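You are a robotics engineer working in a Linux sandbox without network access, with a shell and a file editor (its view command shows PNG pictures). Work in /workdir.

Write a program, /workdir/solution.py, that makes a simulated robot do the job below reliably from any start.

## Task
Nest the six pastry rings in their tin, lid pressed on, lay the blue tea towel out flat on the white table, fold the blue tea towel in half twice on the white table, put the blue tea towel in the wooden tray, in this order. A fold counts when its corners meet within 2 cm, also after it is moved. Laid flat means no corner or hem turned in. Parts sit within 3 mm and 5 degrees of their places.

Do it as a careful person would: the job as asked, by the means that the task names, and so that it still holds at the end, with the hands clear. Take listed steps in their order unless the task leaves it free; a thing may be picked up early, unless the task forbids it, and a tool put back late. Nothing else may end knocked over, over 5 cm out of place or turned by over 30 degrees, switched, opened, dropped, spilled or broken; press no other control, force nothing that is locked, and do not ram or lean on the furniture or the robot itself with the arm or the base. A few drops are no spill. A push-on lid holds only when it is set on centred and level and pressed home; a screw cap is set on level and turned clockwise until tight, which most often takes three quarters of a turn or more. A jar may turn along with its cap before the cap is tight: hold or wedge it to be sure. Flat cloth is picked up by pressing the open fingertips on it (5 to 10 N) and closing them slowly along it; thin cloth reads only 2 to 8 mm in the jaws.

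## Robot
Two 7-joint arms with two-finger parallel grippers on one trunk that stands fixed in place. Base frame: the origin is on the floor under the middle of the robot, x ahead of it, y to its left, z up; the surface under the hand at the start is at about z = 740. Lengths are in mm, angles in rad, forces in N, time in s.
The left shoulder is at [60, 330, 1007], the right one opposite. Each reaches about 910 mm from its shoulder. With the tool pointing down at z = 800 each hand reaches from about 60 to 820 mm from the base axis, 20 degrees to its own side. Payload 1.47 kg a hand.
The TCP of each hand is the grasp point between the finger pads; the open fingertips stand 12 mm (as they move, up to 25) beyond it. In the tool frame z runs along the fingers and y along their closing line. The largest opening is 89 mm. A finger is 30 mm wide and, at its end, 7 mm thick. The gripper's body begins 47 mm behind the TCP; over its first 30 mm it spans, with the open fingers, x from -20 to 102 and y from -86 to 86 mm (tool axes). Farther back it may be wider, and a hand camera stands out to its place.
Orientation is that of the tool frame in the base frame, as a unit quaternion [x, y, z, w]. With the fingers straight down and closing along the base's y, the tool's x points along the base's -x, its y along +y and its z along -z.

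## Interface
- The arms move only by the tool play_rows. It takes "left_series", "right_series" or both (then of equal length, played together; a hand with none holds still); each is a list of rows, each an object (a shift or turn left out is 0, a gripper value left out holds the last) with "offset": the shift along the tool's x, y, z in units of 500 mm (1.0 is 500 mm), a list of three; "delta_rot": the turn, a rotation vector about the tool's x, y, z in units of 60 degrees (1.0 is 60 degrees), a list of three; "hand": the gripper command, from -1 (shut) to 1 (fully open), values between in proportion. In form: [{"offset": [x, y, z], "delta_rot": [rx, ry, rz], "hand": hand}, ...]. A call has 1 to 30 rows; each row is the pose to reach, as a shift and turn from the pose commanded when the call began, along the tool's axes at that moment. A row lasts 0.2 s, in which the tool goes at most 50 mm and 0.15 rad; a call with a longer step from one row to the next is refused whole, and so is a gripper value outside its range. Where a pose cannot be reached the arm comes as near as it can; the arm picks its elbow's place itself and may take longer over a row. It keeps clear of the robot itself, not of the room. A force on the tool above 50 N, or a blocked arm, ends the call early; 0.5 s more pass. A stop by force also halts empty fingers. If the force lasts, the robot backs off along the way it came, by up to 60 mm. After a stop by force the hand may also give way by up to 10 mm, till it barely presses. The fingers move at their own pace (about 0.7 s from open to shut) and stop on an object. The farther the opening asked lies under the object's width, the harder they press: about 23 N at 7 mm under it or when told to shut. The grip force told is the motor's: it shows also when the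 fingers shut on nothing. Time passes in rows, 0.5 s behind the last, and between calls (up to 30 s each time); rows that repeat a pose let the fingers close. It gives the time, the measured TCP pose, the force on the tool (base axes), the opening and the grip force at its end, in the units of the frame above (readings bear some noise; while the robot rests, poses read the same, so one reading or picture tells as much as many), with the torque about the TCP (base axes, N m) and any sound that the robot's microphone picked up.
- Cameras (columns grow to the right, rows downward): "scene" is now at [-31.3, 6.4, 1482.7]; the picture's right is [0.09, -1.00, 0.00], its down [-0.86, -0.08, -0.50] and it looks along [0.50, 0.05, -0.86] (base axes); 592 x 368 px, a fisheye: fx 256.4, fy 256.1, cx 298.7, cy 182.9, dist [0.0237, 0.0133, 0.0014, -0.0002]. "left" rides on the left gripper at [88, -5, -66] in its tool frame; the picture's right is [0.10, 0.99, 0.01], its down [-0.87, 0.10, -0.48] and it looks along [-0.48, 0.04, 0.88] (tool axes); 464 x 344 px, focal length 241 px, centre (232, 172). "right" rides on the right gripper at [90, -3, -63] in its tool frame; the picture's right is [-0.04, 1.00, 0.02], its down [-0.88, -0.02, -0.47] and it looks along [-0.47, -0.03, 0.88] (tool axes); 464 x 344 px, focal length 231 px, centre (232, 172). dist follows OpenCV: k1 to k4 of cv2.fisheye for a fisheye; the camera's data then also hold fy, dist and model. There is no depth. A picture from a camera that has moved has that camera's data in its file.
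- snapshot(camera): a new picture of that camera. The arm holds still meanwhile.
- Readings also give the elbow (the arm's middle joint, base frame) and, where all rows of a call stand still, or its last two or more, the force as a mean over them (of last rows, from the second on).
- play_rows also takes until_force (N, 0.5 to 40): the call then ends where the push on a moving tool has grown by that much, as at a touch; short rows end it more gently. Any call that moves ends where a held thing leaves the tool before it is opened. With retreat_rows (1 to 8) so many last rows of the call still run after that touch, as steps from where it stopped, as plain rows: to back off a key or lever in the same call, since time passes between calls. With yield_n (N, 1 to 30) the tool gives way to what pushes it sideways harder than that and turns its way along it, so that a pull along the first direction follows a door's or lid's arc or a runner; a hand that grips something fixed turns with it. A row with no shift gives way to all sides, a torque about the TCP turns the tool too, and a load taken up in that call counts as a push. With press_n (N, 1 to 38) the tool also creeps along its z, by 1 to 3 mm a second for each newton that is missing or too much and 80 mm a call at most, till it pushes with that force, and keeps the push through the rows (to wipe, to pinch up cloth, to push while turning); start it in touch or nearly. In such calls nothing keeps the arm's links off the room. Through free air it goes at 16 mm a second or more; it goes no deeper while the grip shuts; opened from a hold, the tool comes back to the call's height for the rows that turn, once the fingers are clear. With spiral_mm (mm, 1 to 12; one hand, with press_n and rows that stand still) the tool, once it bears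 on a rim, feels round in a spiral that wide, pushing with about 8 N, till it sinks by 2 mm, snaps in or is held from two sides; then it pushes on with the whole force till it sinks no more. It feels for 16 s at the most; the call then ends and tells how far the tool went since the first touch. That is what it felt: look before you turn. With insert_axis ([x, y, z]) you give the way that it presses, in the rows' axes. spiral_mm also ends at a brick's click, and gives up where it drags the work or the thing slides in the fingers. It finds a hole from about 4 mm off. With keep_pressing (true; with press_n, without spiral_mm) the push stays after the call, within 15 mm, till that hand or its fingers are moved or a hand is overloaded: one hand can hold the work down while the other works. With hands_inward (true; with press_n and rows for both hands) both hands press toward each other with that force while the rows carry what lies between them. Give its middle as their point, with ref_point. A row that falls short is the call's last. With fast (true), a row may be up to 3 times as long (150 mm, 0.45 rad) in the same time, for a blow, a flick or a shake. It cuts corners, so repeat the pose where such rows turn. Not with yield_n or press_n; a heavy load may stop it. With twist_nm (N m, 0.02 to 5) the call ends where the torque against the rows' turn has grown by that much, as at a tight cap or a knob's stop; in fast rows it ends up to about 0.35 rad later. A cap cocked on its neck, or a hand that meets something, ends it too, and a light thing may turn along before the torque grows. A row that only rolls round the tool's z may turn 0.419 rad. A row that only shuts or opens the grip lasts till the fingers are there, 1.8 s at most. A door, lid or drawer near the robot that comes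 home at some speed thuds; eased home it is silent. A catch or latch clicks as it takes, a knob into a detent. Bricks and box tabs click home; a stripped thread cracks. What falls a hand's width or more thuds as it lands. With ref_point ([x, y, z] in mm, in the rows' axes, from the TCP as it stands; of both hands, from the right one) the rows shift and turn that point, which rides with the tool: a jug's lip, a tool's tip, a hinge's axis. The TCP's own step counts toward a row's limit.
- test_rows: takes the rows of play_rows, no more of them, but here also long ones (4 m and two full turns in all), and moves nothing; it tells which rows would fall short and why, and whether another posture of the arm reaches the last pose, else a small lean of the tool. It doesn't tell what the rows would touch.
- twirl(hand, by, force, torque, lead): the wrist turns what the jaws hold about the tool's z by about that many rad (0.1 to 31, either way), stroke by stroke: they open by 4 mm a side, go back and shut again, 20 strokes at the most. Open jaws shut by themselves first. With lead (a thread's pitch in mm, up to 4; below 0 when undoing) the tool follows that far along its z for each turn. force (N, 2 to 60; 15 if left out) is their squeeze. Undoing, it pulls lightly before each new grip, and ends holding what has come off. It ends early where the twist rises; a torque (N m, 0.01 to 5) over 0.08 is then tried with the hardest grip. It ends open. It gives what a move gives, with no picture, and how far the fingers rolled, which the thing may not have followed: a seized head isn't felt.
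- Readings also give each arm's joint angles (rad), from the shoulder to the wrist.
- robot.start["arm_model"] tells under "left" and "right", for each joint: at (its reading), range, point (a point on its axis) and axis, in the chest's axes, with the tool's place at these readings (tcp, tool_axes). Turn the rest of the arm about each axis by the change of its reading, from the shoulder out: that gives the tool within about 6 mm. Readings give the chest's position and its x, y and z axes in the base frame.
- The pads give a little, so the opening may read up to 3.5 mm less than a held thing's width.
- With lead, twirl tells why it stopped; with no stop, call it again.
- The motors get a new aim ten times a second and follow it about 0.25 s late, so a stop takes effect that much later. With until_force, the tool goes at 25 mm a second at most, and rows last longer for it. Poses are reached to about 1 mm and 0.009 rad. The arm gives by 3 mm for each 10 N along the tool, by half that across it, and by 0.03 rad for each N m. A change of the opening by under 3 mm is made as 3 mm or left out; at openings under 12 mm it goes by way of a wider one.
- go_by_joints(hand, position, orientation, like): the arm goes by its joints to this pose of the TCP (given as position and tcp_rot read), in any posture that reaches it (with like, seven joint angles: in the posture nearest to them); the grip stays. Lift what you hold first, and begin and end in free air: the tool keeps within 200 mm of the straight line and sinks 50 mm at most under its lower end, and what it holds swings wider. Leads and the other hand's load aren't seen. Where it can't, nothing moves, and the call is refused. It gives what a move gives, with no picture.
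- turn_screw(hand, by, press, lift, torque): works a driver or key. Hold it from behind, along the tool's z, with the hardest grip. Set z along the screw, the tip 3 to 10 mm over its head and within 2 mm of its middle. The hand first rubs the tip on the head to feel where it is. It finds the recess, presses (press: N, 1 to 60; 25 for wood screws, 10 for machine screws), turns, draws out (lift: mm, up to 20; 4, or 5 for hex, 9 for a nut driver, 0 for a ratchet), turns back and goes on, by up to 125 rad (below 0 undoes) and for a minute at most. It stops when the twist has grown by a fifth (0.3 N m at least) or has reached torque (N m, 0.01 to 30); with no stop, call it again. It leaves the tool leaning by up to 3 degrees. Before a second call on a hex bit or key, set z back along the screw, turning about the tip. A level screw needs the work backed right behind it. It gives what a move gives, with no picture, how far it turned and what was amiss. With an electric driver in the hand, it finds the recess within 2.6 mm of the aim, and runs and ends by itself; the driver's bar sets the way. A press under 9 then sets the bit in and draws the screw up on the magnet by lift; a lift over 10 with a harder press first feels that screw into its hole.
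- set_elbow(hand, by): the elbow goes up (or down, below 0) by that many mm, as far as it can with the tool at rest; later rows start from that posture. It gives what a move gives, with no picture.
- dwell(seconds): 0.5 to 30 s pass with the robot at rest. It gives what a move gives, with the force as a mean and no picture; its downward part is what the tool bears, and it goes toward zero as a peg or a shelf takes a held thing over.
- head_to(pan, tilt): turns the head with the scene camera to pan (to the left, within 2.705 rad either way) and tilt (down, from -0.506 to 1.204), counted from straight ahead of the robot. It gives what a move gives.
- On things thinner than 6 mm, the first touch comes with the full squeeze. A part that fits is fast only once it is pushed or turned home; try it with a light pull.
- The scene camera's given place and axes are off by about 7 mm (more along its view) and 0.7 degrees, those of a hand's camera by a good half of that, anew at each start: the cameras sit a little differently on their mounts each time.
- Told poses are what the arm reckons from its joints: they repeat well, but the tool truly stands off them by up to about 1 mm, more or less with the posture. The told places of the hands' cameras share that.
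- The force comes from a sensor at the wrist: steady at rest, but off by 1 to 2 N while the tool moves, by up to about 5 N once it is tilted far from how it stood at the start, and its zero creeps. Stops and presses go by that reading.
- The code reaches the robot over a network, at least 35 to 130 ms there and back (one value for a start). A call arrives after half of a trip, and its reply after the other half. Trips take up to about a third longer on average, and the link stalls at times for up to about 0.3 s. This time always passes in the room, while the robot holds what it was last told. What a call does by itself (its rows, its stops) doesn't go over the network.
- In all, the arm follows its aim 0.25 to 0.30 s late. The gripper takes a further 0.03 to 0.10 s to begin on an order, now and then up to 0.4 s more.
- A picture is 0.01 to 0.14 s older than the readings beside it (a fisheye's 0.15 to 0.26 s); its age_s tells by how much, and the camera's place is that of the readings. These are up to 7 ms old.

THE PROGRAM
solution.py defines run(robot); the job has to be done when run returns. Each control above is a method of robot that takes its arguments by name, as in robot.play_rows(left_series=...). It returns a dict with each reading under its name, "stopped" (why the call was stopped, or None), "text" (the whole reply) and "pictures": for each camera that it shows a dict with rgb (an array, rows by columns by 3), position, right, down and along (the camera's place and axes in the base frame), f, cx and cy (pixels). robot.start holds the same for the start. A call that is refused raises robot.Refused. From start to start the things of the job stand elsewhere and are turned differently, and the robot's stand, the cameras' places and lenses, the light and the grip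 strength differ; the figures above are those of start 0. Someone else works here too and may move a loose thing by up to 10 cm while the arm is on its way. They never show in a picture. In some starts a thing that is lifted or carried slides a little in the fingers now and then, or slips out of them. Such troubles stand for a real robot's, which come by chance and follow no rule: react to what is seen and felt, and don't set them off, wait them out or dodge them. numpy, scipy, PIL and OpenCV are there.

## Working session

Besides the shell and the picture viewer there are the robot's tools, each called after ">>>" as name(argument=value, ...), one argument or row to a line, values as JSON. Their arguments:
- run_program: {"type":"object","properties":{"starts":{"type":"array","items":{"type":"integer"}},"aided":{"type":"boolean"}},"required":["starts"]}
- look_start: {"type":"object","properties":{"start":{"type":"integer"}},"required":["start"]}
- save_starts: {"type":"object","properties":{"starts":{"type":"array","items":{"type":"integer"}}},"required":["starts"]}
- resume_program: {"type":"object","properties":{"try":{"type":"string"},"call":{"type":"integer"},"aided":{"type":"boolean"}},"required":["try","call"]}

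Start 0 reads:
time: 0.0
left_position: [380.3, 264.1, 1091.3]
left_tcp_rot: [0.0, 1.0, 0.0, 0.0]
left_contact_force: [0.0, 0.0, 0.0]
left_wrist_torque: [0.0, 0.0, 0.0]
left_gripper_width: 88.9
left_grasp_force: 0.0
left_joint angles: [1.405, -0.836, -0.744, 2.121, -0.531, 1.688, -2.356]
left_elbow: [63.1, 525.0, 1232.0]
right_position: [483.1, -112.4, 1044.5]
right_tcp_rot: [0.0, 1.0, 0.0, 0.0]
right_contact_force: [0.0, 0.0, 0.0]
right_wrist_torque: [0.0, 0.0, 0.0]
right_gripper_width: 88.9
right_grasp_force: 0.0
right_joint angles: [0.403, -0.014, 0.072, 1.833, 0.002, 1.321, -2.667]
right_elbow: [102.9, -308.0, 1301.1]
chest position: [-0.1, -0.1, 1006.9]
chest axes: [[1.0, 0.0002, 0.0], [-0.0002, 1.0, 0.0], [0.0, 0.0, 1.0]]
head pan, tilt: [0.091, 1.044]
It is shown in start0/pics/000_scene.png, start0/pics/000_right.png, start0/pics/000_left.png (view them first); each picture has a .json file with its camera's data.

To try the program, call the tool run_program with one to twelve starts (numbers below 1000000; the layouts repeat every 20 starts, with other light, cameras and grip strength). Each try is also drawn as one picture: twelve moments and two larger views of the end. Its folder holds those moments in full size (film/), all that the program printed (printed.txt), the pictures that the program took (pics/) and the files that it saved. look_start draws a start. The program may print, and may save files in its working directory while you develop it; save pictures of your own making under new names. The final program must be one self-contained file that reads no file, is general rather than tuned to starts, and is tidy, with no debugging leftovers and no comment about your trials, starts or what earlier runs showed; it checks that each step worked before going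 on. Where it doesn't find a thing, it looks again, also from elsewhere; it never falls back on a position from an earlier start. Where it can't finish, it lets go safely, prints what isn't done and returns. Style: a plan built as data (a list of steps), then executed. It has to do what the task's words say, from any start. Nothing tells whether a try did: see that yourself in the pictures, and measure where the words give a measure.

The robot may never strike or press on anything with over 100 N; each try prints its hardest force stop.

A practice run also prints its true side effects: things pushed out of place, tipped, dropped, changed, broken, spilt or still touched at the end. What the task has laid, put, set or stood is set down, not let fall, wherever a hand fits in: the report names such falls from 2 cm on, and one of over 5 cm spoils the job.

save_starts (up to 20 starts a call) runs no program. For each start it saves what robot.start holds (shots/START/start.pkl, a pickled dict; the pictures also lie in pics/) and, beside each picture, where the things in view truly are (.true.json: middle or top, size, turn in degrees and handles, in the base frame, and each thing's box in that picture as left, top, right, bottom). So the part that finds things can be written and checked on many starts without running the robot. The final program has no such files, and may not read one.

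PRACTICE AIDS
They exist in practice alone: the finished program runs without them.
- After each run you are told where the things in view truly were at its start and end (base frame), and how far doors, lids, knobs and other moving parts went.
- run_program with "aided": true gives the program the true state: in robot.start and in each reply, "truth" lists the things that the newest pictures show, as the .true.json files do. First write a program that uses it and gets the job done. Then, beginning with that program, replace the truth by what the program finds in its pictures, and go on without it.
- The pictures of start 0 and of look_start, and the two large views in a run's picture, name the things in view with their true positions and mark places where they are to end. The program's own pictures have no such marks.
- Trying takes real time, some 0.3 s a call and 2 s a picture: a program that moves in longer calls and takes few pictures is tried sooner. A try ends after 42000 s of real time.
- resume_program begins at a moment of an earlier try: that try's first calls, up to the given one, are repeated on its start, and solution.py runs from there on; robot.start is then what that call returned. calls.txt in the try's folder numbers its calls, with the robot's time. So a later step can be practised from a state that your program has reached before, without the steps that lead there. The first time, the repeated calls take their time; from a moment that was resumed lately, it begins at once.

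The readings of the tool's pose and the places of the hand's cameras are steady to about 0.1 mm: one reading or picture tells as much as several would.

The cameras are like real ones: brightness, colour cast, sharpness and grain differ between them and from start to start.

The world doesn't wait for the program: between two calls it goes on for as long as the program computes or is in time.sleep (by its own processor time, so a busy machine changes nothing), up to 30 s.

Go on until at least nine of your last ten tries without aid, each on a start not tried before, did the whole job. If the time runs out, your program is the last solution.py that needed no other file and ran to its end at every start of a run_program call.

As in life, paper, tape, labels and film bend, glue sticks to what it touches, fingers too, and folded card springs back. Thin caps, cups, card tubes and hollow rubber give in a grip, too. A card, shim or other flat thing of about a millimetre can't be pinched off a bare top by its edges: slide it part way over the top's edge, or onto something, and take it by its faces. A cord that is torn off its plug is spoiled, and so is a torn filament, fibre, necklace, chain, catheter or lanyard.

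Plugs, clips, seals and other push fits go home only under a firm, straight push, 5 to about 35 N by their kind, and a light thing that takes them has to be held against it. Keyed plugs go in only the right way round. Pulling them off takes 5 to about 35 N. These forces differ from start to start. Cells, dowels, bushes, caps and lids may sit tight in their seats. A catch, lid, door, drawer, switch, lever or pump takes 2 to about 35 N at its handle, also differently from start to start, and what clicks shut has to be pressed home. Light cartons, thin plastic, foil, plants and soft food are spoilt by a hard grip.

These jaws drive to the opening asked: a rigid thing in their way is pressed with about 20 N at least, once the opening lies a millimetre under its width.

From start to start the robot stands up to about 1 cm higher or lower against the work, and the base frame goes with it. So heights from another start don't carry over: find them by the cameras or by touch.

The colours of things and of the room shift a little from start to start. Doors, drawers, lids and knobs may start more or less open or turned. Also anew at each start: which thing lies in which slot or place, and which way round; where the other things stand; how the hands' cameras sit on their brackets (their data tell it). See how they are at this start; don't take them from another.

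```bash
cd /workdir; ls -laR . | head -50; cat start0/pics/*.json; nproc; free -g; python3 -c "import cv2, scipy, numpy; print(cv2.__version__, scipy.__version__, numpy.__version__)"; pip list 2>/dev/null
```

```text
.:
total 16
drwxr-xr-x  4 agent agent 4096 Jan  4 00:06 .
drwxr-xr-x 22 root  root  4096 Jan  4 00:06 ..
drwxr-xr-x  2 agent agent 4096 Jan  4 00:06 pics
drwxr-xr-x  3 agent agent 4096 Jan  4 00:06 start0

./pics:
total 8
drwxr-xr-x 2 agent agent 4096 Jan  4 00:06 .
drwxr-xr-x 4 agent agent 4096 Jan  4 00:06 ..

./start0:
total 12
drwxr-xr-x 3 agent agent 4096 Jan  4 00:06 .
drwxr-xr-x 4 agent agent 4096 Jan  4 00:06 ..
drwxr-xr-x 2 agent agent 4096 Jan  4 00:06 pics

./start0/pics:
total 768
drwxr-xr-x 2 agent agent   4096 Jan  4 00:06 .
drwxr-xr-x 3 agent agent   4096 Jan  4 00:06 ..
-rw-r--r-- 1 agent agent    196 Jan  1  1970 000_left.json
-rw-r--r-- 1 agent agent 248069 Jan  1  1970 000_left.png
-rw-r--r-- 1 agent agent    197 Jan  1  1970 000_right.json
-rw-r--r-- 1 agent agent 223299 Jan  1  1970 000_right.png
-rw-r--r-- 1 agent agent    269 Jan  1  1970 000_scene.json
-rw-r--r-- 1 agent agent 288208 Jan  1  1970 000_scene.png
{"position": [292.4, 259.0, 1156.5], "right": [-0.1031, 0.9946, -0.0134], "down": [0.8726, 0.097, 0.4788], "along": [0.4775, 0.0377, -0.8778], "f": 240.9, "cx": 232.0, "cy": 172.0, "age_s": 0.046}{"position": [392.4, -114.6, 1107.5], "right": [0.036, 0.9992, -0.0216], "down": [0.8839, -0.0218, 0.4673], "along": [0.4664, -0.036, -0.8838], "f": 230.7, "cx": 232.0, "cy": 172.0, "age_s": 0.046}{"position": [-31.3, 6.4, 1482.7], "right": [0.0901, -0.9959, 0.0], "down": [-0.8608, -0.0779, -0.503], "along": [0.5009, 0.0453, -0.8643], "f": 256.4, "cx": 298.7, "cy": 182.9, "fy": 256.1, "dist": [0.0237, 0.0133, 0.0014, -0.0002], "model":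 "fisheye", "age_s": 0.232}2
               total        used        free      shared  buff/cache   available
Mem:               3           0           3           0           0           3
Swap:              0           0           0
4.12.0 1.16.1 2.3.5
```

View /workdir/start0/pics/000_scene.png

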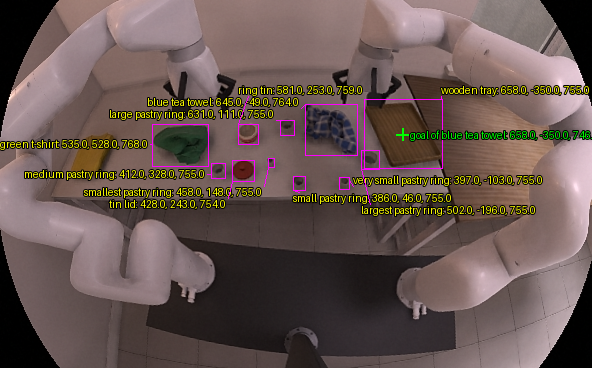

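View /workdir/start0/pics/000_right.png

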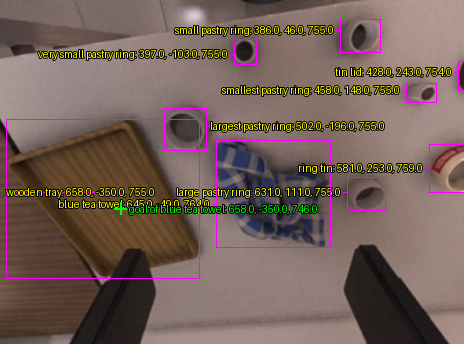

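View /workdir/start0/pics/000_left.png

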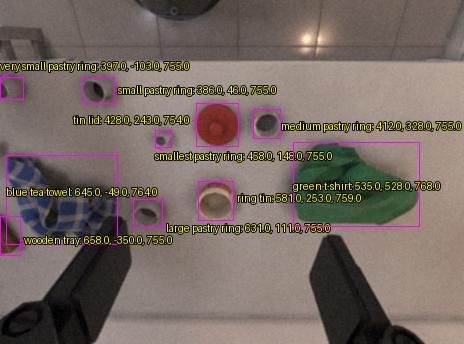

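>>> save_starts(
  starts=[0,1,2,3,4,5,6,7,8,9,10,11,12,13,14,15,16,17,18,19],
)

```text
shots/0: start.pkl, pics/000_scene.true.json, pics/000_right.true.json, pics/000_left.true.json
shots/1: start.pkl, pics/000_scene.true.json, pics/000_right.true.json, pics/000_left.true.json
shots/2: start.pkl, pics/000_scene.true.json, pics/000_right.true.json, pics/000_left.true.json
shots/3: start.pkl, pics/000_scene.true.json, pics/000_right.true.json, pics/000_left.true.json
shots/4: start.pkl, pics/000_scene.true.json, pics/000_right.true.json, pics/000_left.true.json
shots/5: start.pkl, pics/000_scene.true.json, pics/000_right.true.json, pics/000_left.true.json
shots/6: start.pkl, pics/000_scene.true.json, pics/000_right.true.json, pics/000_left.true.json
shots/7: start.pkl, pics/000_scene.true.json, pics/000_right.true.json, pics/000_left.true.json
shots/8: start.pkl, pics/000_scene.true.json, pics/000_right.true.json, pics/000_left.true.json
shots/9: start.pkl, pics/000_scene.true.json, pics/000_right.true.json, pics/000_left.true.json
shots/10: start.pkl, pics/000_scene.true.json, pics/000_right.true.json, pics/000_left.true.json
shots/11: start.pkl, pics/000_scene.true.json, pics/000_right.true.json, pics/000_left.true.json
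shots/12: start.pkl, pics/000_scene.true.json, pics/000_right.true.json, pics/000_left.true.json
shots/13: start.pkl, pics/000_scene.true.json, pics/000_right.true.json, pics/000_left.true.json
shots/14: start.pkl, pics/000_scene.true.json, pics/000_right.true.json, pics/000_left.true.json
shots/15: start.pkl, pics/000_scene.true.json, pics/000_right.true.json, pics/000_left.true.json
shots/16: start.pkl, pics/000_scene.true.json, pics/000_right.true.json, pics/000_left.true.json
shots/17: start.pkl, pics/000_scene.true.json, pics/000_right.true.json, pics/000_left.true.json
shots/18: start.pkl, pics/000_scene.true.json, pics/000_right.true.json, pics/000_left.true.json
shots/19: start.pkl, pics/000_scene.true.json, pics/000_right.true.json, pics/000_left.true.json
```

```bash
cd /workdir; ls -la shots/0 shots/0/pics; cat shots/0/pics/000_scene.true.json; python3 -c "
import pickle
s=pickle.load(open('shots/0/start.pkl','rb'))
for k,v in s.items():
    if k=='pictures':
        for c,p in v.items(): print(c,{a:(b if a!='rgb' else b.shape) for a,b in p.items()})
    else: print(k,v)
"
```

```text
shots/0:
total 1592
drwxr-xr-x  3 agent agent    4096 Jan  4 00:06 .
drwxr-xr-x 22 agent agent    4096 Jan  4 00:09 ..
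drwxr-xr-x  2 agent agent    4096 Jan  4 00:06 pics
-rw-r--r--  1 agent agent 1616142 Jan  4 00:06 start.pkl

shots/0/pics:
total 756
drwxr-xr-x 2 agent agent   4096 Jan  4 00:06 .
drwxr-xr-x 3 agent agent   4096 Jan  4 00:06 ..
-rw-r--r-- 1 agent agent    196 Jan  1  1970 000_left.json
-rw-r--r-- 1 agent agent 244274 Jan  1  1970 000_left.png
-rw-r--r-- 1 agent agent   2455 Jan  1  1970 000_left.true.json
-rw-r--r-- 1 agent agent    197 Jan  1  1970 000_right.json
-rw-r--r-- 1 agent agent 215063 Jan  1  1970 000_right.png
-rw-r--r-- 1 agent agent   2429 Jan  1  1970 000_right.true.json
-rw-r--r-- 1 agent agent    269 Jan  1  1970 000_scene.json
-rw-r--r-- 1 agent agent 277409 Jan  1  1970 000_scene.png
-rw-r--r-- 1 agent agent   2495 Jan  1  1970 000_scene.true.json
{"time_s": 0.0, "things": [{"name": "smallest pastry ring", "centre": [458.0, 148.0, 755.0], "size": [21.0, 21.0, 30.0], "yaw": -138.0, "tilt": 0, "foot_top_z": [740.0, 770.0], "box": [268, 158, 274, 167]}, {"name": "very small pastry ring", "centre": [397.0, -103.0, 755.0], "size": [29.0, 29.0, 30.0], "yaw": -126.0, "tilt": 0, "foot_top_z": [740.0, 770.0], "box": [339, 177, 349, 189]}, {"name": "small pastry ring", "centre": [386.0, 46.0, 755.0], "size": [36.0, 36.0, 30.0], "yaw": -3.0, "tilt": 0, "foot_top_z": [740.0, 770.0], "box": [293, 176, 305, 190]}, {"name": "medium pastry ring", "centre": [412.0, 328.0, 755.0], "size": [44.0, 44.0, 30.0], "yaw": 118.0, "tilt": 0, "foot_top_z": [740.0, 770.0], "box": [211, 163, 225, 178]}, {"name": "large pastry ring", "centre": [631.0, 111.0, 755.0], "size": [51.0, 51.0, 30.0], "yaw": 9.0, "tilt": 0, "foot_top_z": [740.0, 770.0], "box": [280, 120, 294, 135]}, {"name": "largest pastry ring", "centre": [502.0, -196.0, 755.0], "size": [59.0, 59.0, 30.0], "yaw": -89.0,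 "tilt": 0, "foot_top_z": [740.0, 770.0], "box": [361, 150, 379, 169]}, {"name": "tin lid", "centre": [428.0, 243.0, 754.0], "size": [76.0, 76.0, 28.0], "yaw": -159.0, "tilt": 0, "foot_top_z": [740.0, 768.0], "box": [232, 160, 254, 181]}, {"name": "blue tea towel", "centre": [645.0, -49.0, 764.0], "corners": [[529.0, -144.0, 756.0], [677.0, -131.0, 744.0], [737.0, 48.0, 757.0], [599.0, 39.0, 764.0]], "top_z": 822.0, "own_corners": [[736.0, 48.0, 741.0], [753.0, -44.0, 741.0], [528.0, -127.0, 741.0], [679.0, -43.0, 780.0]], "lies_open": 0.19, "box": [305, 104, 357, 155]}, {"name": "white table", "top": [662.0, 359.0, 740.0], "size": [1650.0, 675.0], "yaw": -84.0}, {"name": "linen tray", "top": [658.0, -350.0, 746.0], "size": [214.0, 284.0], "yaw": -75.0}, {"name": "ring tin", "centre": [581.0, 253.0, 759.0], "size": [70.0, 70.0, 38.0], "yaw": -68.0, "tilt": 0, "foot_top_z": [740.0, 778.0], "box": [238, 124, 258, 144]}, {"name": "wooden tray", "centre": [658.0, -350.0, 755.0], "size": [230.0, 300.0, 30.0], "yaw": -75.0, "tilt": 0, "foot_top_z": [740.0, 770.0], "box": [364, 99, 442, 168]}, {"name": "green t-shirt", "centre": [535.0, 528.0, 768.0], "corners": [[444.0, 433.0, 744.0], [603.0, 429.0, 757.0], [598.0, 630.0, 755.0], [496.0, 619.0, 783.0]], "top_z": 820.0, "own_corners": [[592.0, 475.0, 742.0], [501.0, 503.0, 741.0], [592.0, 593.0, 741.0], [580.0, 549.0, 777.0]], "lies_open": 0.22, "neck": [569.0, 556.0, 769.0], "box": [152, 124, 208, 166]}]}stopped None
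text time: 0.0
left_position: [380.3, 264.1, 1091.3]
left_tcp_rot: [0.0, 1.0, 0.0, 0.0]
left_contact_force: [0.0, 0.0, 0.0]
left_wrist_torque: [0.0, 0.0, 0.0]
left_gripper_width: 88.9
left_grasp_force: 0.0
left_joint angles: [1.405, -0.836, -0.744, 2.121, -0.531, 1.688, -2.356]
left_elbow: [63.1, 525.0, 1232.0]
right_position: [483.1, -112.4, 1044.5]
right_tcp_rot: [0.0, 1.0, 0.0, 0.0]
right_contact_force: [0.0, 0.0, 0.0]
right_wrist_torque: [0.0, 0.0, 0.0]
right_gripper_width: 88.9
right_grasp_force: 0.0
right_joint angles: [0.403, -0.014, 0.072, 1.833, 0.002, 1.321, -2.667]
right_elbow: [102.9, -308.0, 1301.1]
chest position: [-0.1, -0.1, 1006.9]
chest axes: [[1.0, 0.0002, 0.0], [-0.0002, 1.0, 0.0], [0.0, 0.0, 1.0]]
head pan, tilt: [0.091, 1.044]
time 0.0
left_position [380.3, 264.1, 1091.3]
left_tcp_rot [0.0, 1.0, 0.0, 0.0]
left_contact_force [0.0, 0.0, 0.0]
left_wrist_torque [0.0, 0.0, 0.0]
left_gripper_width 88.9
left_grasp_force 0.0
left_joint angles [1.405, -0.836, -0.744, 2.121, -0.531, 1.688, -2.356]
left_elbow [63.1, 525.0, 1232.0]
right_position [483.1, -112.4, 1044.5]
right_tcp_rot [0.0, 1.0, 0.0, 0.0]
right_contact_force [0.0, 0.0, 0.0]
right_wrist_torque [0.0, 0.0, 0.0]
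right_gripper_width 88.9
right_grasp_force 0.0
right_joint angles [0.403, -0.014, 0.072, 1.833, 0.002, 1.321, -2.667]
right_elbow [102.9, -308.0, 1301.1]
chest position [-0.1, -0.1, 1006.9]
chest axes [[1.0, 0.0002, 0.0], [-0.0002, 1.0, 0.0], [0.0, 0.0, 1.0]]
head pan, tilt [0.091, 1.044]
scene {'position': array([ -31.3,    6.4, 1482.7]), 'right': array([ 0.0901, -0.9959,  0.    ]), 'down': array([-0.8608, -0.0779, -0.503 ]), 'along': array([ 0.5009,  0.0453, -0.8643]), 'f': 256.4, 'cx': 298.7, 'cy': 182.9, 'fy': 256.1, 'dist': array([ 0.0237,  0.0133,  0.0014, -0.0002]), 'model': 'fisheye', 'age_s': 0.232, 'rgb': (368, 592, 3)}
right {'position': array([ 392.4, -114.6, 1107.5]), 'right': array([ 0.036 ,  0.9992, -0.0216]), 'down': array([ 0.8839, -0.0218,  0.4673]), 'along': array([ 0.4664, -0.036 , -0.8838]), 'f': 230.7, 'cx': 232.0, 'cy': 172.0, 'age_s': 0.046, 'rgb': (344, 464, 3)}
left {'position': array([ 292.4,  259. , 1156.5]), 'right': array([-0.1031,  0.9946, -0.0134]), 'down': array([0.8726, 0.097 , 0.4788]), 'along': array([ 0.4775,  0.0377, -0.8778]), 'f': 240.9, 'cx': 232.0, 'cy': 172.0, 'age_s': 0.046, 'rgb': (344, 464, 3)}
arm_model {'left': {'at': [1.40516, -0.83636, -0.74421, 2.12005, -0.53041, 1.68686, -2.35672], 'range': [[-3.05433, 3.05433], [-2.02458, 2.05949], [-3.05433, 3.05433], [-0.05236, 3.15905], [-3.05433, 3.05433], [-1.65806, 3.10669], [-3.05433, 3.05433]], 'point': [[60.0, 330.0, 0.0], [60.0, 330.0, 0.0], [24.2, 544.5, 196.4], [63.5, 524.8, 225.0], [326.5, 317.7, 331.1], [326.5, 317.7, 331.1], [380.3, 264.0, 234.1]], 'axis': [[0.0, 0.0, -1.0], [0.9863, 0.1648, 0.0], [0.1223, -0.732, -0.6702], [0.6507, 0.5691, -0.5028], [-0.7031, 0.7016, -0.1157], [0.7064, 0.7078, -0.0003], [0.0003, 0.0002, 1.0]], 'slides': [False, False, False, False, False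, False, False], 'tcp': [380.3, 264.0, 84.3], 'tool_axes': [[-1.0, -0.0004, 0.0003], [-0.0004, 1.0, -0.0002], [-0.0003, -0.0002, -1.0]]}, 'right': {'at': [0.40317, -0.01344, 0.07138, 1.83347, 0.00122, 1.32191, -2.66634], 'range': [[-3.05433, 3.05433], [-2.02458, 2.05949], [-3.05433, 3.05433], [-0.05236, 3.15905], [-3.05433, 3.05433], [-1.65806, 3.10669], [-3.05433, 3.05433]], 'point': [[60.0, -330.0, 0.0], [60.0, -330.0, 0.0], [56.4, -331.5, 293.0], [103.1, -307.6, 293.7], [415.3, -147.2, 284.3], [415.3, -147.2, 284.3], [482.9, -112.5, 187.3]], 'axis': [[0.0, 0.0, 1.0], [-0.3924, 0.9198, 0.0], [-0.0123, -0.0053, 0.9999], [-0.4569, 0.8895, -0.001], [0.8621, 0.4426, -0.2467], [-0.4567, 0.8896, 0.0002], [-0.0005, 0.0, -1.0]], 'slides': [False, False, False, False, False, False, False], 'tcp': [482.8, -112.5, 37.5], 'tool_axes': [[-1.0, 0.0009, 0.0005], [0.0009, 1.0, 0.0], [-0.0005, 0.0, -1.0]]}}
```

```bash
cd /workdir; mkdir -p dev view; cat > dev/overview.py <<'E'
import pickle, json, numpy as np, cv2
ims=[]
for i in range(20):
    s=pickle.load(open(f'shots/{i}/start.pkl','rb'))
    th={}
    for c in ('scene','left','right'):
        for t in json.load(open(f'shots/{i}/pics/000_{c}.true.json'))['things']: th[t['name']]=t
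    print('---',i,s['left_position'],s['right_position'],s['head pan, tilt'],s['chest position'], [ (c,p['rgb'].shape,p['f']) for c,p in s['pictures'].items()])
    for n,t in th.items():
        print('   ',n,t.get('centre',t.get('top')),t.get('size'),t.get('yaw'),t.get('tilt'),t.get('lies_open',''),t.get('top_z',''))
    im=s['pictures']['scene']['rgb'][:,:,::-1].copy()
    cv2.putText(im,str(i),(10,30),0,1,(0,255,255),2)
    ims.append(im)
for k in range(0,20,6):
    g=ims[k:k+6]
    while len(g)<6: g.append(np.zeros_like(g[0]))
    cv2.imwrite(f'view/ov{k}.png',np.vstack([np.hstack(g[j:j+2]) for j in (0,2,4)]))
E
python3 dev/overview.py
```

```text
--- 0 [380.3, 264.1, 1091.3] [483.1, -112.4, 1044.5] [0.091, 1.044] [-0.1, -0.1, 1006.9] [('scene', (368, 592, 3), 256.4), ('right', (344, 464, 3), 230.7), ('left', (344, 464, 3), 240.9)]
    smallest pastry ring [458.0, 148.0, 755.0] [21.0, 21.0, 30.0] -138.0 0  
    very small pastry ring [397.0, -103.0, 755.0] [29.0, 29.0, 30.0] -126.0 0  
    small pastry ring [386.0, 46.0, 755.0] [36.0, 36.0, 30.0] -3.0 0  
    medium pastry ring [412.0, 328.0, 755.0] [44.0, 44.0, 30.0] 118.0 0  
    large pastry ring [631.0, 111.0, 755.0] [51.0, 51.0, 30.0] 9.0 0  
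    largest pastry ring [502.0, -196.0, 755.0] [59.0, 59.0, 30.0] -89.0 0  
    tin lid [428.0, 243.0, 754.0] [76.0, 76.0, 28.0] -159.0 0  
    blue tea towel [645.0, -49.0, 764.0] None None None 0.19 822.0
    white table [662.0, 359.0, 740.0] [1650.0, 675.0] -84.0 None  
    linen tray [658.0, -350.0, 746.0] [214.0, 284.0] -75.0 None  
    ring tin [581.0, 253.0, 759.0] [70.0, 70.0, 38.0] -68.0 0  
    wooden tray [658.0, -350.0, 755.0] [230.0, 300.0, 30.0] -75.0 0  
    green t-shirt [535.0, 528.0, 768.0] None None None 0.22 820.0
--- 1 [376.6, 267.9, 1064.8] [523.7, -99.6, 1000.8] [-0.147, 0.719] [0.0, 0.0, 1007.0] [('scene', (368, 592, 3), 255.4), ('right', (344, 464, 3), 219.4), ('left', (344, 464, 3), 257.2)]
    smallest pastry ring [216.0, -105.0, 762.0] [21.0, 21.0, 30.0] 157.0 0  
    very small pastry ring [342.0, 108.0, 762.0] [29.0, 29.0, 30.0] 133.0 0  
    small pastry ring [484.0, 111.0, 762.0] [36.0, 36.0, 30.0] -119.0 0  
    medium pastry ring [306.0, -34.0, 762.0] [44.0, 44.0, 30.0] 166.0 0  
    large pastry ring [354.0, 206.0, 762.0] [51.0, 51.0, 30.0] -99.0 0  
    largest pastry ring [328.0, -202.0, 762.0] [59.0, 59.0, 30.0] -94.0 0  
    tin lid [383.0, 297.0, 761.0] [76.0, 76.0, 28.0] -33.0 0  
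    blue tea towel [469.0, -25.0, 771.0] None None None 0.18 822.0
    white table [580.0, 320.0, 747.0] [1650.0, 675.0] -94.0 None  
    linen tray [425.0, -375.0, 753.0] [214.0, 284.0] -96.0 None  
    ring tin [486.0, 218.0, 766.0] [70.0, 70.0, 38.0] -150.0 0  
    wooden tray [425.0, -375.0, 762.0] [230.0, 300.0, 30.0] -96.0 0  
    green t-shirt [484.0, 508.0, 775.0] None None None 0.22 826.0
--- 2 [456.3, 277.1, 989.2] [442.5, -138.0, 1048.6] [-0.326, 1.201] [-0.1, 0.1, 1006.9] [('scene', (368, 592, 3), 289.5), ('right', (344, 464, 3), 228.0), ('left', (344, 464, 3), 246.0)]
    smallest pastry ring [448.0, 145.0, 750.0] [21.0, 21.0, 30.0] 32.0 0  
    very small pastry ring [362.0, 80.0, 750.0] [29.0, 29.0, 30.0] -54.0 0  
    small pastry ring [351.0, 17.0, 750.0] [36.0, 36.0, 30.0] -42.0 0  
    medium pastry ring [334.0, -154.0, 750.0] [44.0, 44.0, 30.0] 77.0 0  
    large pastry ring [360.0, -87.0, 750.0] [51.0, 51.0, 30.0] 108.0 0  
    largest pastry ring [409.0, -224.0, 750.0] [59.0, 59.0, 30.0] -96.0 0  
    tin lid [411.0, 302.0, 749.0] [76.0, 76.0, 28.0] 25.0 0  
    blue tea towel [603.0, -53.0, 762.0] None None None 0.16 809.0
    white table [669.0, 292.0, 735.0] [1650.0, 675.0] -94.0 None  
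    linen tray [473.0, -400.0, 741.0] [214.0, 284.0] -89.0 None  
    ring tin [570.0, 203.0, 754.0] [70.0, 70.0, 38.0] -154.0 0  
    green t-shirt [574.0, 480.0, 763.0] None None None 0.22 814.0
    wooden tray [473.0, -400.0, 750.0] [230.0, 300.0, 30.0] -89.0 0  
--- 3 [416.2, 202.5, 1086.9] [423.5, -186.4, 1035.5] [0.065, 1.005] [-0.0, -0.0, 1007.0] [('scene', (368, 592, 3), 288.3), ('right', (344, 464, 3), 217.9), ('left', (344, 464, 3), 241.4)]
    smallest pastry ring [644.0, 36.0, 750.0] [21.0, 21.0, 30.0] -161.0 0  
    very small pastry ring [348.0, 234.0, 750.0] [29.0, 29.0, 30.0] -179.0 0  
    small pastry ring [403.0, 197.0, 750.0] [36.0, 36.0, 30.0] -147.0 0  
    medium pastry ring [417.0, -45.0, 750.0] [44.0, 44.0, 30.0] 40.0 0  
    large pastry ring [375.0, -262.0, 750.0] [51.0, 51.0, 30.0] 9.0 0  
    largest pastry ring [452.0, -274.0, 750.0] [59.0, 59.0, 30.0] -81.0 0  
    tin lid [428.0, 104.0, 749.0] [76.0, 76.0, 28.0] -98.0 0  
    blue tea towel [574.0, -76.0, 758.0] None None None 0.2 800.0
    white table [621.0, 264.0, 735.0] [1650.0, 675.0] -85.0 None  
    linen tray [575.0, -458.0, 741.0] [214.0, 284.0] -86.0 None  
    ring tin [527.0, 166.0, 754.0] [70.0, 70.0, 38.0] -84.0 0  
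    green t-shirt [497.0, 435.0, 764.0] None None None 0.22 815.0
    wooden tray [575.0, -458.0, 750.0] [230.0, 300.0, 30.0] -86.0 0  
--- 4 [430.1, 170.8, 1006.6] [439.0, -146.4, 993.9] [-0.115, 1.201] [0.2, 0.1, 1007.3] [('scene', (368, 592, 3), 276.4), ('right', (344, 464, 3), 234.4), ('left', (344, 464, 3), 223.9)]
    smallest pastry ring [433.0, 131.0, 762.0] [21.0, 21.0, 30.0] 57.0 0  
    very small pastry ring [453.0, 231.0, 762.0] [29.0, 29.0, 30.0] -110.0 0  
    small pastry ring [384.0, -211.0, 762.0] [36.0, 36.0, 30.0] -138.0 0  
    medium pastry ring [517.0, 230.0, 762.0] [44.0, 44.0, 30.0] -77.0 0  
    large pastry ring [420.0, 67.0, 762.0] [51.0, 51.0, 30.0] 156.0 0  
    largest pastry ring [406.0, 329.0, 762.0] [59.0, 59.0, 30.0] -69.0 0  
    tin lid [409.0, -110.0, 761.0] [76.0, 76.0, 28.0] -90.0 0  
    blue tea towel [626.0, -13.0, 772.0] None None None 0.18 824.0
    linen tray [621.0, -318.0, 753.0] [214.0, 284.0] -83.0 None  
    ring tin [588.0, 267.0, 766.0] [70.0, 70.0, 38.0] -73.0 0  
    wooden tray [621.0, -318.0, 762.0] [230.0, 300.0, 30.0] -83.0 0  
--- 5 [435.8, 156.0, 1053.9] [429.2, -172.8, 1055.8] [-0.363, 1.047] [-0.1, 0.0, 1006.9] [('scene', (368, 592, 3), 282.4), ('right', (344, 464, 3), 222.3), ('left', (344, 464, 3), 243.9)]
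    smallest pastry ring [494.0, -46.0, 752.0] [21.0, 21.0, 30.0] -124.0 0  
    very small pastry ring [404.0, -17.0, 752.0] [29.0, 29.0, 30.0] 89.0 0  
    small pastry ring [413.0, -287.0, 752.0] [36.0, 36.0, 30.0] -68.0 0  
    medium pastry ring [441.0, -185.0, 752.0] [44.0, 44.0, 30.0] -72.0 0  
    large pastry ring [603.0, 31.0, 752.0] [51.0, 51.0, 30.0] 87.0 0  
    largest pastry ring [478.0, -303.0, 752.0] [59.0, 59.0, 30.0] -103.0 0  
    tin lid [455.0, 276.0, 751.0] [76.0, 76.0, 28.0] -19.0 0  
    blue tea towel [604.0, -164.0, 761.0] None None None 0.18 810.0
    white table [734.0, 210.0, 737.0] [1650.0, 675.0] -94.0 None  
    linen tray [579.0, -485.0, 743.0] [214.0, 284.0] -92.0 None  
    ring tin [637.0, 119.0, 756.0] [70.0, 70.0, 38.0] -105.0 0  
    green t-shirt [639.0, 398.0, 765.0] None None None 0.22 817.0
--- 6 [422.7, 190.0, 1065.2] [442.2, -246.1, 996.2] [-0.12, 0.984] [0.2, -0.1, 1007.0] [('scene', (368, 592, 3), 278.2), ('right', (344, 464, 3), 211.2), ('left', (344, 464, 3), 249.5)]
    smallest pastry ring [514.0, 11.0, 754.0] [21.0, 21.0, 30.0] -112.0 0  
    very small pastry ring [350.0, -40.0, 754.0] [29.0, 29.0, 30.0] 173.0 0  
    small pastry ring [498.0, 70.0, 754.0] [36.0, 36.0, 30.0] 92.0 0  
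    medium pastry ring [409.0, -85.0, 754.0] [44.0, 44.0, 30.0] -74.0 0  
    large pastry ring [422.0, 224.0, 754.0] [51.0, 51.0, 30.0] 102.0 0  
    largest pastry ring [460.0, -293.0, 754.0] [59.0, 59.0, 30.0] -87.0 0  
    tin lid [395.0, -221.0, 753.0] [76.0, 76.0, 28.0] 124.0 0  
    blue tea towel [559.0, -82.0, 757.0] None None None 0.23 796.0
    white table [652.0, 254.0, 739.0] [1650.0, 675.0] -87.0 None  
    linen tray [564.0, -463.0, 745.0] [214.0, 284.0] -83.0 None  
    wooden tray [564.0, -463.0, 754.0] [230.0, 300.0, 30.0] -83.0 0  
    ring tin [575.0, 147.0, 758.0] [70.0, 70.0, 38.0] -67.0 0  
    green t-shirt [533.0, 428.0, 767.0] None None None 0.22 818.0
--- 7 [408.6, 216.5, 1039.5] [374.7, -116.3, 1076.9] [0.222, 1.052] [0.0, -0.0, 1006.9] [('scene', (368, 592, 3), 283.0), ('right', (344, 464, 3), 244.1), ('left', (344, 464, 3), 229.3)]
    smallest pastry ring [542.0, 335.0, 752.0] [21.0, 21.0, 30.0] 7.0 0  
    very small pastry ring [401.0, 57.0, 752.0] [29.0, 29.0, 30.0] 99.0 0  
    small pastry ring [461.0, 86.0, 752.0] [36.0, 36.0, 30.0] -35.0 0  
    medium pastry ring [510.0, 115.0, 752.0] [44.0, 44.0, 30.0] 61.0 0  
    large pastry ring [478.0, -6.0, 752.0] [51.0, 51.0, 30.0] -131.0 0  
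    largest pastry ring [453.0, 320.0, 752.0] [59.0, 59.0, 30.0] -83.0 0  
    tin lid [454.0, -132.0, 751.0] [76.0, 76.0, 28.0] 143.0 0  
    blue tea towel [638.0, -27.0, 761.0] None None None 0.19 812.0
    white table [683.0, 363.0, 737.0] [1650.0, 675.0] -86.0 None  
    linen tray [563.0, -339.0, 743.0] [214.0, 284.0] -82.0 None  
    ring tin [591.0, 266.0, 756.0] [70.0, 70.0, 38.0] -54.0 0  
    green t-shirt [561.0, 534.0, 765.0] None None None 0.22 816.0
    wooden tray [563.0, -339.0, 752.0] [230.0, 300.0, 30.0] -82.0 0  
--- 8 [421.2, 191.4, 1086.1] [431.1, -168.0, 1061.0] [-0.052, 1.042] [0.1, -0.2, 1006.9] [('scene', (368, 592, 3), 268.7), ('right', (344, 464, 3), 250.0), ('left', (344, 464, 3), 211.9)]
    smallest pastry ring [474.0, 29.0, 749.0] [21.0, 21.0, 30.0] -151.0 0  
    very small pastry ring [306.0, 112.0, 749.0] [29.0, 29.0, 30.0] 53.0 0  
    small pastry ring [300.0, -129.0, 749.0] [36.0, 36.0, 30.0] 176.0 0  
    medium pastry ring [362.0, 27.0, 749.0] [44.0, 44.0, 30.0] 71.0 0  
    large pastry ring [490.0, -241.0, 749.0] [51.0, 51.0, 30.0] -107.0 0  
    largest pastry ring [308.0, -233.0, 749.0] [59.0, 59.0, 30.0] 128.0 0  
    tin lid [352.0, 178.0, 748.0] [76.0, 76.0, 28.0] 179.0 0  
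    blue tea towel [499.0, -67.0, 759.0] None None None 0.16 811.0
    white table [566.0, 264.0, 734.0] [1650.0, 675.0] -90.0 None  
    linen tray [441.0, -435.0, 740.0] [214.0, 284.0] -87.0 None  
    ring tin [479.0, 169.0, 753.0] [70.0, 70.0, 38.0] -139.0 0  
    green t-shirt [456.0, 444.0, 763.0] None None None 0.22 814.0
    wooden tray [441.0, -435.0, 749.0] [230.0, 300.0, 30.0] -87.0 0  
--- 9 [433.6, 161.7, 991.0] [433.0, -163.8, 1049.0] [-0.003, 1.023] [0.1, 0.1, 1007.1] [('scene', (368, 592, 3), 264.3), ('right', (344, 464, 3), 249.6), ('left', (344, 464, 3), 242.2)]
    smallest pastry ring [337.0, 9.0, 751.0] [21.0, 21.0, 30.0] -108.0 0  
    very small pastry ring [308.0, -231.0, 751.0] [29.0, 29.0, 30.0] -6.0 0  
    small pastry ring [524.0, 19.0, 751.0] [36.0, 36.0, 30.0] -84.0 0  
    medium pastry ring [271.0, -142.0, 751.0] [44.0, 44.0, 30.0] -9.0 0  
    large pastry ring [277.0, -283.0, 751.0] [51.0, 51.0, 30.0] -93.0 0  
    largest pastry ring [338.0, 66.0, 751.0] [59.0, 59.0, 30.0] -173.0 0  
    tin lid [361.0, 195.0, 750.0] [76.0, 76.0, 28.0] 58.0 0  
    blue tea towel [527.0, -137.0, 764.0] None None None 0.16 821.0
    white table [617.0, 237.0, 736.0] [1650.0, 675.0] -95.0 None  
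    linen tray [482.0, -432.0, 742.0] [214.0, 284.0] -97.0 None  
    ring tin [498.0, 151.0, 755.0] [70.0, 70.0, 38.0] -58.0 0  
    green t-shirt [523.0, 426.0, 765.0] None None None 0.22 816.0
    wooden tray [482.0, -432.0, 751.0] [230.0, 300.0, 30.0] -97.0 0  
--- 10 [460.0, 52.9, 999.5] [383.5, -259.4, 1054.4] [-0.461, 0.972] [0.3, 0.2, 1007.1] [('scene', (368, 592, 3), 276.1), ('right', (344, 464, 3), 246.9), ('left', (344, 464, 3), 219.3)]
    smallest pastry ring [294.0, -119.0, 754.0] [21.0, 21.0, 30.0] -157.0 0  
    very small pastry ring [364.0, -86.0, 754.0] [29.0, 29.0, 30.0] 152.0 0  
    small pastry ring [524.0, 116.0, 754.0] [36.0, 36.0, 30.0] -133.0 0  
    medium pastry ring [355.0, -296.0, 754.0] [44.0, 44.0, 30.0] -104.0 0  
    large pastry ring [273.0, -365.0, 754.0] [51.0, 51.0, 30.0] -139.0 0  
    largest pastry ring [357.0, -389.0, 754.0] [59.0, 59.0, 30.0] -74.0 0  
    tin lid [416.0, 15.0, 753.0] [76.0, 76.0, 28.0] 115.0 0  
    blue tea towel [555.0, -281.0, 761.0] None None None 0.19 804.0
    white table [651.0, 106.0, 739.0] [1650.0, 675.0] -97.0 None  
    linen tray [411.0, -588.0, 745.0] [214.0, 284.0] -100.0 None  
    ring tin [551.0, 29.0, 758.0] [70.0, 70.0, 38.0] -68.0 0  
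    green t-shirt [564.0, 298.0, 767.0] None None None 0.22 818.0
--- 11 [428.4, 174.9, 1058.2] [444.5, -129.3, 1039.7] [0.059, 0.806] [0.1, -0.0, 1007.0] [('scene', (368, 592, 3), 263.3), ('right', (344, 464, 3), 258.8), ('left', (344, 464, 3), 218.8)]
    smallest pastry ring [465.0, 265.0, 756.0] [21.0, 21.0, 30.0] -40.0 0  
    very small pastry ring [307.0, 222.0, 756.0] [29.0, 29.0, 30.0] -88.0 0  
    small pastry ring [463.0, 19.0, 756.0] [36.0, 36.0, 30.0] -161.0 0  
    medium pastry ring [334.0, -43.0, 756.0] [44.0, 44.0, 30.0] 29.0 0  
    large pastry ring [349.0, -108.0, 756.0] [51.0, 51.0, 30.0] 42.0 0  
    largest pastry ring [367.0, -189.0, 756.0] [59.0, 59.0, 30.0] -27.0 0  
    tin lid [405.0, 120.0, 755.0] [76.0, 76.0, 28.0] 2.0 0  
    blue tea towel [547.0, -86.0, 761.0] None None None 0.2 807.0
    white table [611.0, 288.0, 741.0] [1650.0, 675.0] -85.0 None  
    linen tray [567.0, -378.0, 747.0] [214.0, 284.0] -78.0 None  
    ring tin [513.0, 174.0, 760.0] [70.0, 70.0, 38.0] -108.0 0  
    wooden tray [567.0, -378.0, 756.0] [230.0, 300.0, 30.0] -78.0 0  
    green t-shirt [487.0, 459.0, 769.0] None None None 0.22 820.0
--- 12 [424.4, 186.3, 1051.9] [423.6, -186.3, 1003.7] [-0.386, 0.564] [-0.1, 0.0, 1007.0] [('scene', (368, 592, 3), 275.0), ('right', (344, 464, 3), 252.7), ('left', (344, 464, 3), 228.0)]
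    smallest pastry ring [496.0, 101.0, 761.0] [21.0, 21.0, 30.0] 93.0 0  
    very small pastry ring [382.0, -237.0, 761.0] [29.0, 29.0, 30.0] -166.0 0  
    small pastry ring [597.0, 5.0, 761.0] [36.0, 36.0, 30.0] 66.0 0  
    medium pastry ring [436.0, 31.0, 761.0] [44.0, 44.0, 30.0] -80.0 0  
    large pastry ring [455.0, -59.0, 761.0] [51.0, 51.0, 30.0] -5.0 0  
    largest pastry ring [370.0, -331.0, 761.0] [59.0, 59.0, 30.0] -97.0 0  
    tin lid [509.0, 193.0, 760.0] [76.0, 76.0, 28.0] -103.0 0  
    blue tea towel [641.0, -216.0, 768.0] None None None 0.23 811.0
    white table [728.0, 169.0, 746.0] [1650.0, 675.0] -95.0 None  
    linen tray [590.0, -509.0, 752.0] [214.0, 284.0] -100.0 None  
    ring tin [611.0, 84.0, 765.0] [70.0, 70.0, 38.0] -134.0 0  
    green t-shirt [635.0, 359.0, 774.0] None None None 0.22 825.0
    wooden tray [590.0, -509.0, 761.0] [230.0, 300.0, 30.0] -100.0 0  
--- 13 [431.9, 167.1, 999.5] [407.2, -221.0, 1034.4] [0.016, 1.068] [0.0, 0.1, 1006.9] [('scene', (368, 592, 3), 269.7), ('right', (344, 464, 3), 259.5), ('left', (344, 464, 3), 254.9)]
    smallest pastry ring [314.0, -232.0, 755.0] [21.0, 21.0, 30.0] 34.0 0  
    very small pastry ring [536.0, 55.0, 755.0] [29.0, 29.0, 30.0] -136.0 0  
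    small pastry ring [412.0, 131.0, 755.0] [36.0, 36.0, 30.0] -135.0 0  
    medium pastry ring [346.0, 217.0, 755.0] [44.0, 44.0, 30.0] 81.0 0  
    large pastry ring [343.0, 24.0, 755.0] [51.0, 51.0, 30.0] 12.0 0  
    largest pastry ring [420.0, 296.0, 755.0] [59.0, 59.0, 30.0] -80.0 0  
    tin lid [353.0, -70.0, 754.0] [76.0, 76.0, 28.0] 35.0 0  
    blue tea towel [574.0, -89.0, 768.0] None None None 0.17 815.0
    white table [659.0, 296.0, 740.0] [1650.0, 675.0] -94.0 None  
    linen tray [459.0, -383.0, 746.0] [214.0, 284.0] -81.0 None  
    ring tin [565.0, 197.0, 759.0] [70.0, 70.0, 38.0] -141.0 0  
    wooden tray [459.0, -383.0, 755.0] [230.0, 300.0, 30.0] -81.0 0  
    green t-shirt [564.0, 484.0, 769.0] None None None 0.22 820.0
--- 14 [434.6, 159.1, 1000.6] [579.9, -228.3, 986.3] [-0.117, 1.201] [-0.1, -0.1, 1007.0] [('scene', (368, 592, 3), 252.2), ('right', (344, 464, 3), 252.6), ('left', (344, 464, 3), 235.0)]
    smallest pastry ring [430.0, -17.0, 758.0] [21.0, 21.0, 30.0] 21.0 0  
    very small pastry ring [426.0, 190.0, 758.0] [29.0, 29.0, 30.0] 86.0 0  
    small pastry ring [419.0, 109.0, 758.0] [36.0, 36.0, 30.0] -160.0 0  
    medium pastry ring [407.0, -128.0, 758.0] [44.0, 44.0, 30.0] -91.0 0  
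    large pastry ring [412.0, -200.0, 758.0] [51.0, 51.0, 30.0] -109.0 0  
    largest pastry ring [437.0, -292.0, 758.0] [59.0, 59.0, 30.0] -92.0 0  
    tin lid [532.0, 16.0, 757.0] [76.0, 76.0, 28.0] -105.0 0  
    blue tea towel [631.0, -141.0, 768.0] None None None 0.18 812.0
    white table [675.0, 237.0, 743.0] [1650.0, 675.0] -92.0 None  
    linen tray [567.0, -457.0, 749.0] [214.0, 284.0] -87.0 None  
    ring tin [585.0, 148.0, 762.0] [70.0, 70.0, 38.0] -60.0 0  
    wooden tray [567.0, -457.0, 758.0] [230.0, 300.0, 30.0] -87.0 0  
    green t-shirt [571.0, 420.0, 771.0] None None None 0.22 822.0
--- 15 [394.7, 242.3, 1054.4] [369.1, -130.8, 1081.2] [-0.216, 1.051] [-0.0, 0.0, 1007.0] [('scene', (368, 592, 3), 261.2), ('right', (344, 464, 3), 252.6), ('left', (344, 464, 3), 254.7)]
    smallest pastry ring [318.0, -199.0, 764.0] [21.0, 21.0, 30.0] -40.0 0  
    very small pastry ring [436.0, 339.0, 764.0] [29.0, 29.0, 30.0] 92.0 0  
    small pastry ring [350.0, 280.0, 764.0] [36.0, 36.0, 30.0] -139.0 0  
    medium pastry ring [350.0, -51.0, 764.0] [44.0, 44.0, 30.0] -81.0 0  
    large pastry ring [351.0, 147.0, 764.0] [51.0, 51.0, 30.0] -122.0 0  
    largest pastry ring [386.0, -219.0, 764.0] [59.0, 59.0, 30.0] -85.0 0  
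    tin lid [523.0, 127.0, 763.0] [76.0, 76.0, 28.0] 103.0 0  
    blue tea towel [544.0, -58.0, 772.0] None None None 0.19 815.0
    white table [558.0, 334.0, 749.0] [1650.0, 675.0] -85.0 None  
    linen tray [563.0, -342.0, 755.0] [214.0, 284.0] -70.0 None  
    ring tin [466.0, 236.0, 768.0] [70.0, 70.0, 38.0] -56.0 0  
    green t-shirt [433.0, 504.0, 778.0] None None None 0.22 829.0
    wooden tray [563.0, -342.0, 764.0] [230.0, 300.0, 30.0] -70.0 0  
--- 16 [467.9, 177.7, 1029.8] [531.0, -225.2, 998.8] [-0.068, 0.637] [0.2, 0.1, 1006.9] [('scene', (368, 592, 3), 284.9), ('right', (344, 464, 3), 233.5), ('left', (344, 464, 3), 220.7)]
    smallest pastry ring [455.0, 109.0, 745.0] [21.0, 21.0, 30.0] -87.0 0  
    very small pastry ring [464.0, -8.0, 745.0] [29.0, 29.0, 30.0] -138.0 0  
    small pastry ring [333.0, -242.0, 745.0] [36.0, 36.0, 30.0] -170.0 0  
    medium pastry ring [396.0, -155.0, 745.0] [44.0, 44.0, 30.0] -101.0 0  
    large pastry ring [338.0, -90.0, 745.0] [51.0, 51.0, 30.0] -56.0 0  
    largest pastry ring [348.0, -342.0, 745.0] [59.0, 59.0, 30.0] 113.0 0  
    tin lid [333.0, 230.0, 744.0] [76.0, 76.0, 28.0] 126.0 0  
    blue tea towel [582.0, -134.0, 756.0] None None None 0.18 801.0
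    white table [607.0, 246.0, 730.0] [1650.0, 675.0] -86.0 None  
    linen tray [562.0, -446.0, 736.0] [214.0, 284.0] -83.0 None  
    ring tin [511.0, 152.0, 749.0] [70.0, 70.0, 38.0] -35.0 0  
    wooden tray [562.0, -446.0, 745.0] [230.0, 300.0, 30.0] -83.0 0  
    green t-shirt [486.0, 418.0, 758.0] None None None 0.22 810.0
--- 17 [390.3, 248.4, 1059.6] [456.4, -78.0, 1010.7] [-0.084, 0.916] [0.3, 0.1, 1007.0] [('scene', (368, 592, 3), 286.1), ('right', (344, 464, 3), 223.3), ('left', (344, 464, 3), 240.7)]
    smallest pastry ring [407.0, 177.0, 748.0] [21.0, 21.0, 30.0] -86.0 0  
    very small pastry ring [351.0, 150.0, 748.0] [29.0, 29.0, 30.0] 104.0 0  
    small pastry ring [354.0, 93.0, 748.0] [36.0, 36.0, 30.0] -60.0 0  
    medium pastry ring [317.0, -96.0, 748.0] [44.0, 44.0, 30.0] -15.0 0  
    large pastry ring [334.0, 4.0, 748.0] [51.0, 51.0, 30.0] -107.0 0  
    largest pastry ring [327.0, -192.0, 748.0] [59.0, 59.0, 30.0] -86.0 0  
    tin lid [403.0, 262.0, 747.0] [76.0, 76.0, 28.0] 82.0 0  
    blue tea towel [578.0, -27.0, 755.0] None None None 0.2 795.0
    white table [620.0, 351.0, 733.0] [1650.0, 675.0] -90.0 None  
    linen tray [520.0, -358.0, 739.0] [214.0, 284.0] -88.0 None  
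    ring tin [511.0, 253.0, 752.0] [70.0, 70.0, 38.0] -63.0 0  
    wooden tray [520.0, -358.0, 748.0] [230.0, 300.0, 30.0] -88.0 0  
    green t-shirt [511.0, 532.0, 762.0] None None None 0.22 813.0
--- 18 [483.5, 420.2, 981.9] [461.1, -39.7, 1015.5] [-0.136, 1.127] [-0.1, 0.1, 1007.2] [('scene', (368, 592, 3), 270.1), ('right', (344, 464, 3), 223.2), ('left', (344, 464, 3), 210.4)]
    smallest pastry ring [310.0, -44.0, 751.0] [21.0, 21.0, 30.0] -99.0 0  
    very small pastry ring [329.0, 131.0, 751.0] [29.0, 29.0, 30.0] 17.0 0  
    small pastry ring [437.0, 146.0, 751.0] [36.0, 36.0, 30.0] 47.0 0  
    medium pastry ring [330.0, -190.0, 751.0] [44.0, 44.0, 30.0] 147.0 0  
    large pastry ring [439.0, 352.0, 751.0] [51.0, 51.0, 30.0] 87.0 0  
    largest pastry ring [398.0, -156.0, 751.0] [59.0, 59.0, 30.0] -87.0 0  
    tin lid [359.0, 225.0, 750.0] [76.0, 76.0, 28.0] -43.0 0  
    blue tea towel [511.0, 3.0, 760.0] None None None 0.18 809.0
    white table [577.0, 393.0, 736.0] [1650.0, 675.0] -85.0 None  
    linen tray [497.0, -326.0, 742.0] [214.0, 284.0] -84.0 None  
    green t-shirt [452.0, 563.0, 764.0] None None None 0.22 815.0
    ring tin [480.0, 278.0, 755.0] [70.0, 70.0, 38.0] -102.0 0  
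    wooden tray [497.0, -326.0, 751.0] [230.0, 300.0, 30.0] -84.0 0  
--- 19 [419.9, 194.5, 1021.0] [430.5, -170.3, 1050.0] [-0.042, 1.025] [0.1, -0.1, 1006.9] [('scene', (368, 592, 3), 253.9), ('right', (344, 464, 3), 210.7), ('left', (344, 464, 3), 257.9)]
    smallest pastry ring [445.0, 167.0, 764.0] [21.0, 21.0, 30.0] -77.0 0  
    very small pastry ring [397.0, 118.0, 764.0] [29.0, 29.0, 30.0] -77.0 0  
    small pastry ring [331.0, 95.0, 764.0] [36.0, 36.0, 30.0] 8.0 0  
    medium pastry ring [474.0, 14.0, 764.0] [44.0, 44.0, 30.0] -108.0 0  
    large pastry ring [579.0, -223.0, 764.0] [51.0, 51.0, 30.0] 108.0 0  
    largest pastry ring [376.0, -129.0, 764.0] [59.0, 59.0, 30.0] 160.0 0  
    tin lid [444.0, 252.0, 763.0] [76.0, 76.0, 28.0] -68.0 0  
    blue tea towel [544.0, -111.0, 774.0] None None None 0.18 822.0
    white table [632.0, 275.0, 749.0] [1650.0, 675.0] -88.0 None  
    linen tray [485.0, -420.0, 755.0] [214.0, 284.0] -92.0 None  
    ring tin [526.0, 174.0, 768.0] [70.0, 70.0, 38.0] -73.0 0  
    green t-shirt [516.0, 452.0, 778.0] None None None 0.22 829.0
    wooden tray [485.0, -420.0, 764.0] [230.0, 300.0, 30.0] -92.0 0  
```

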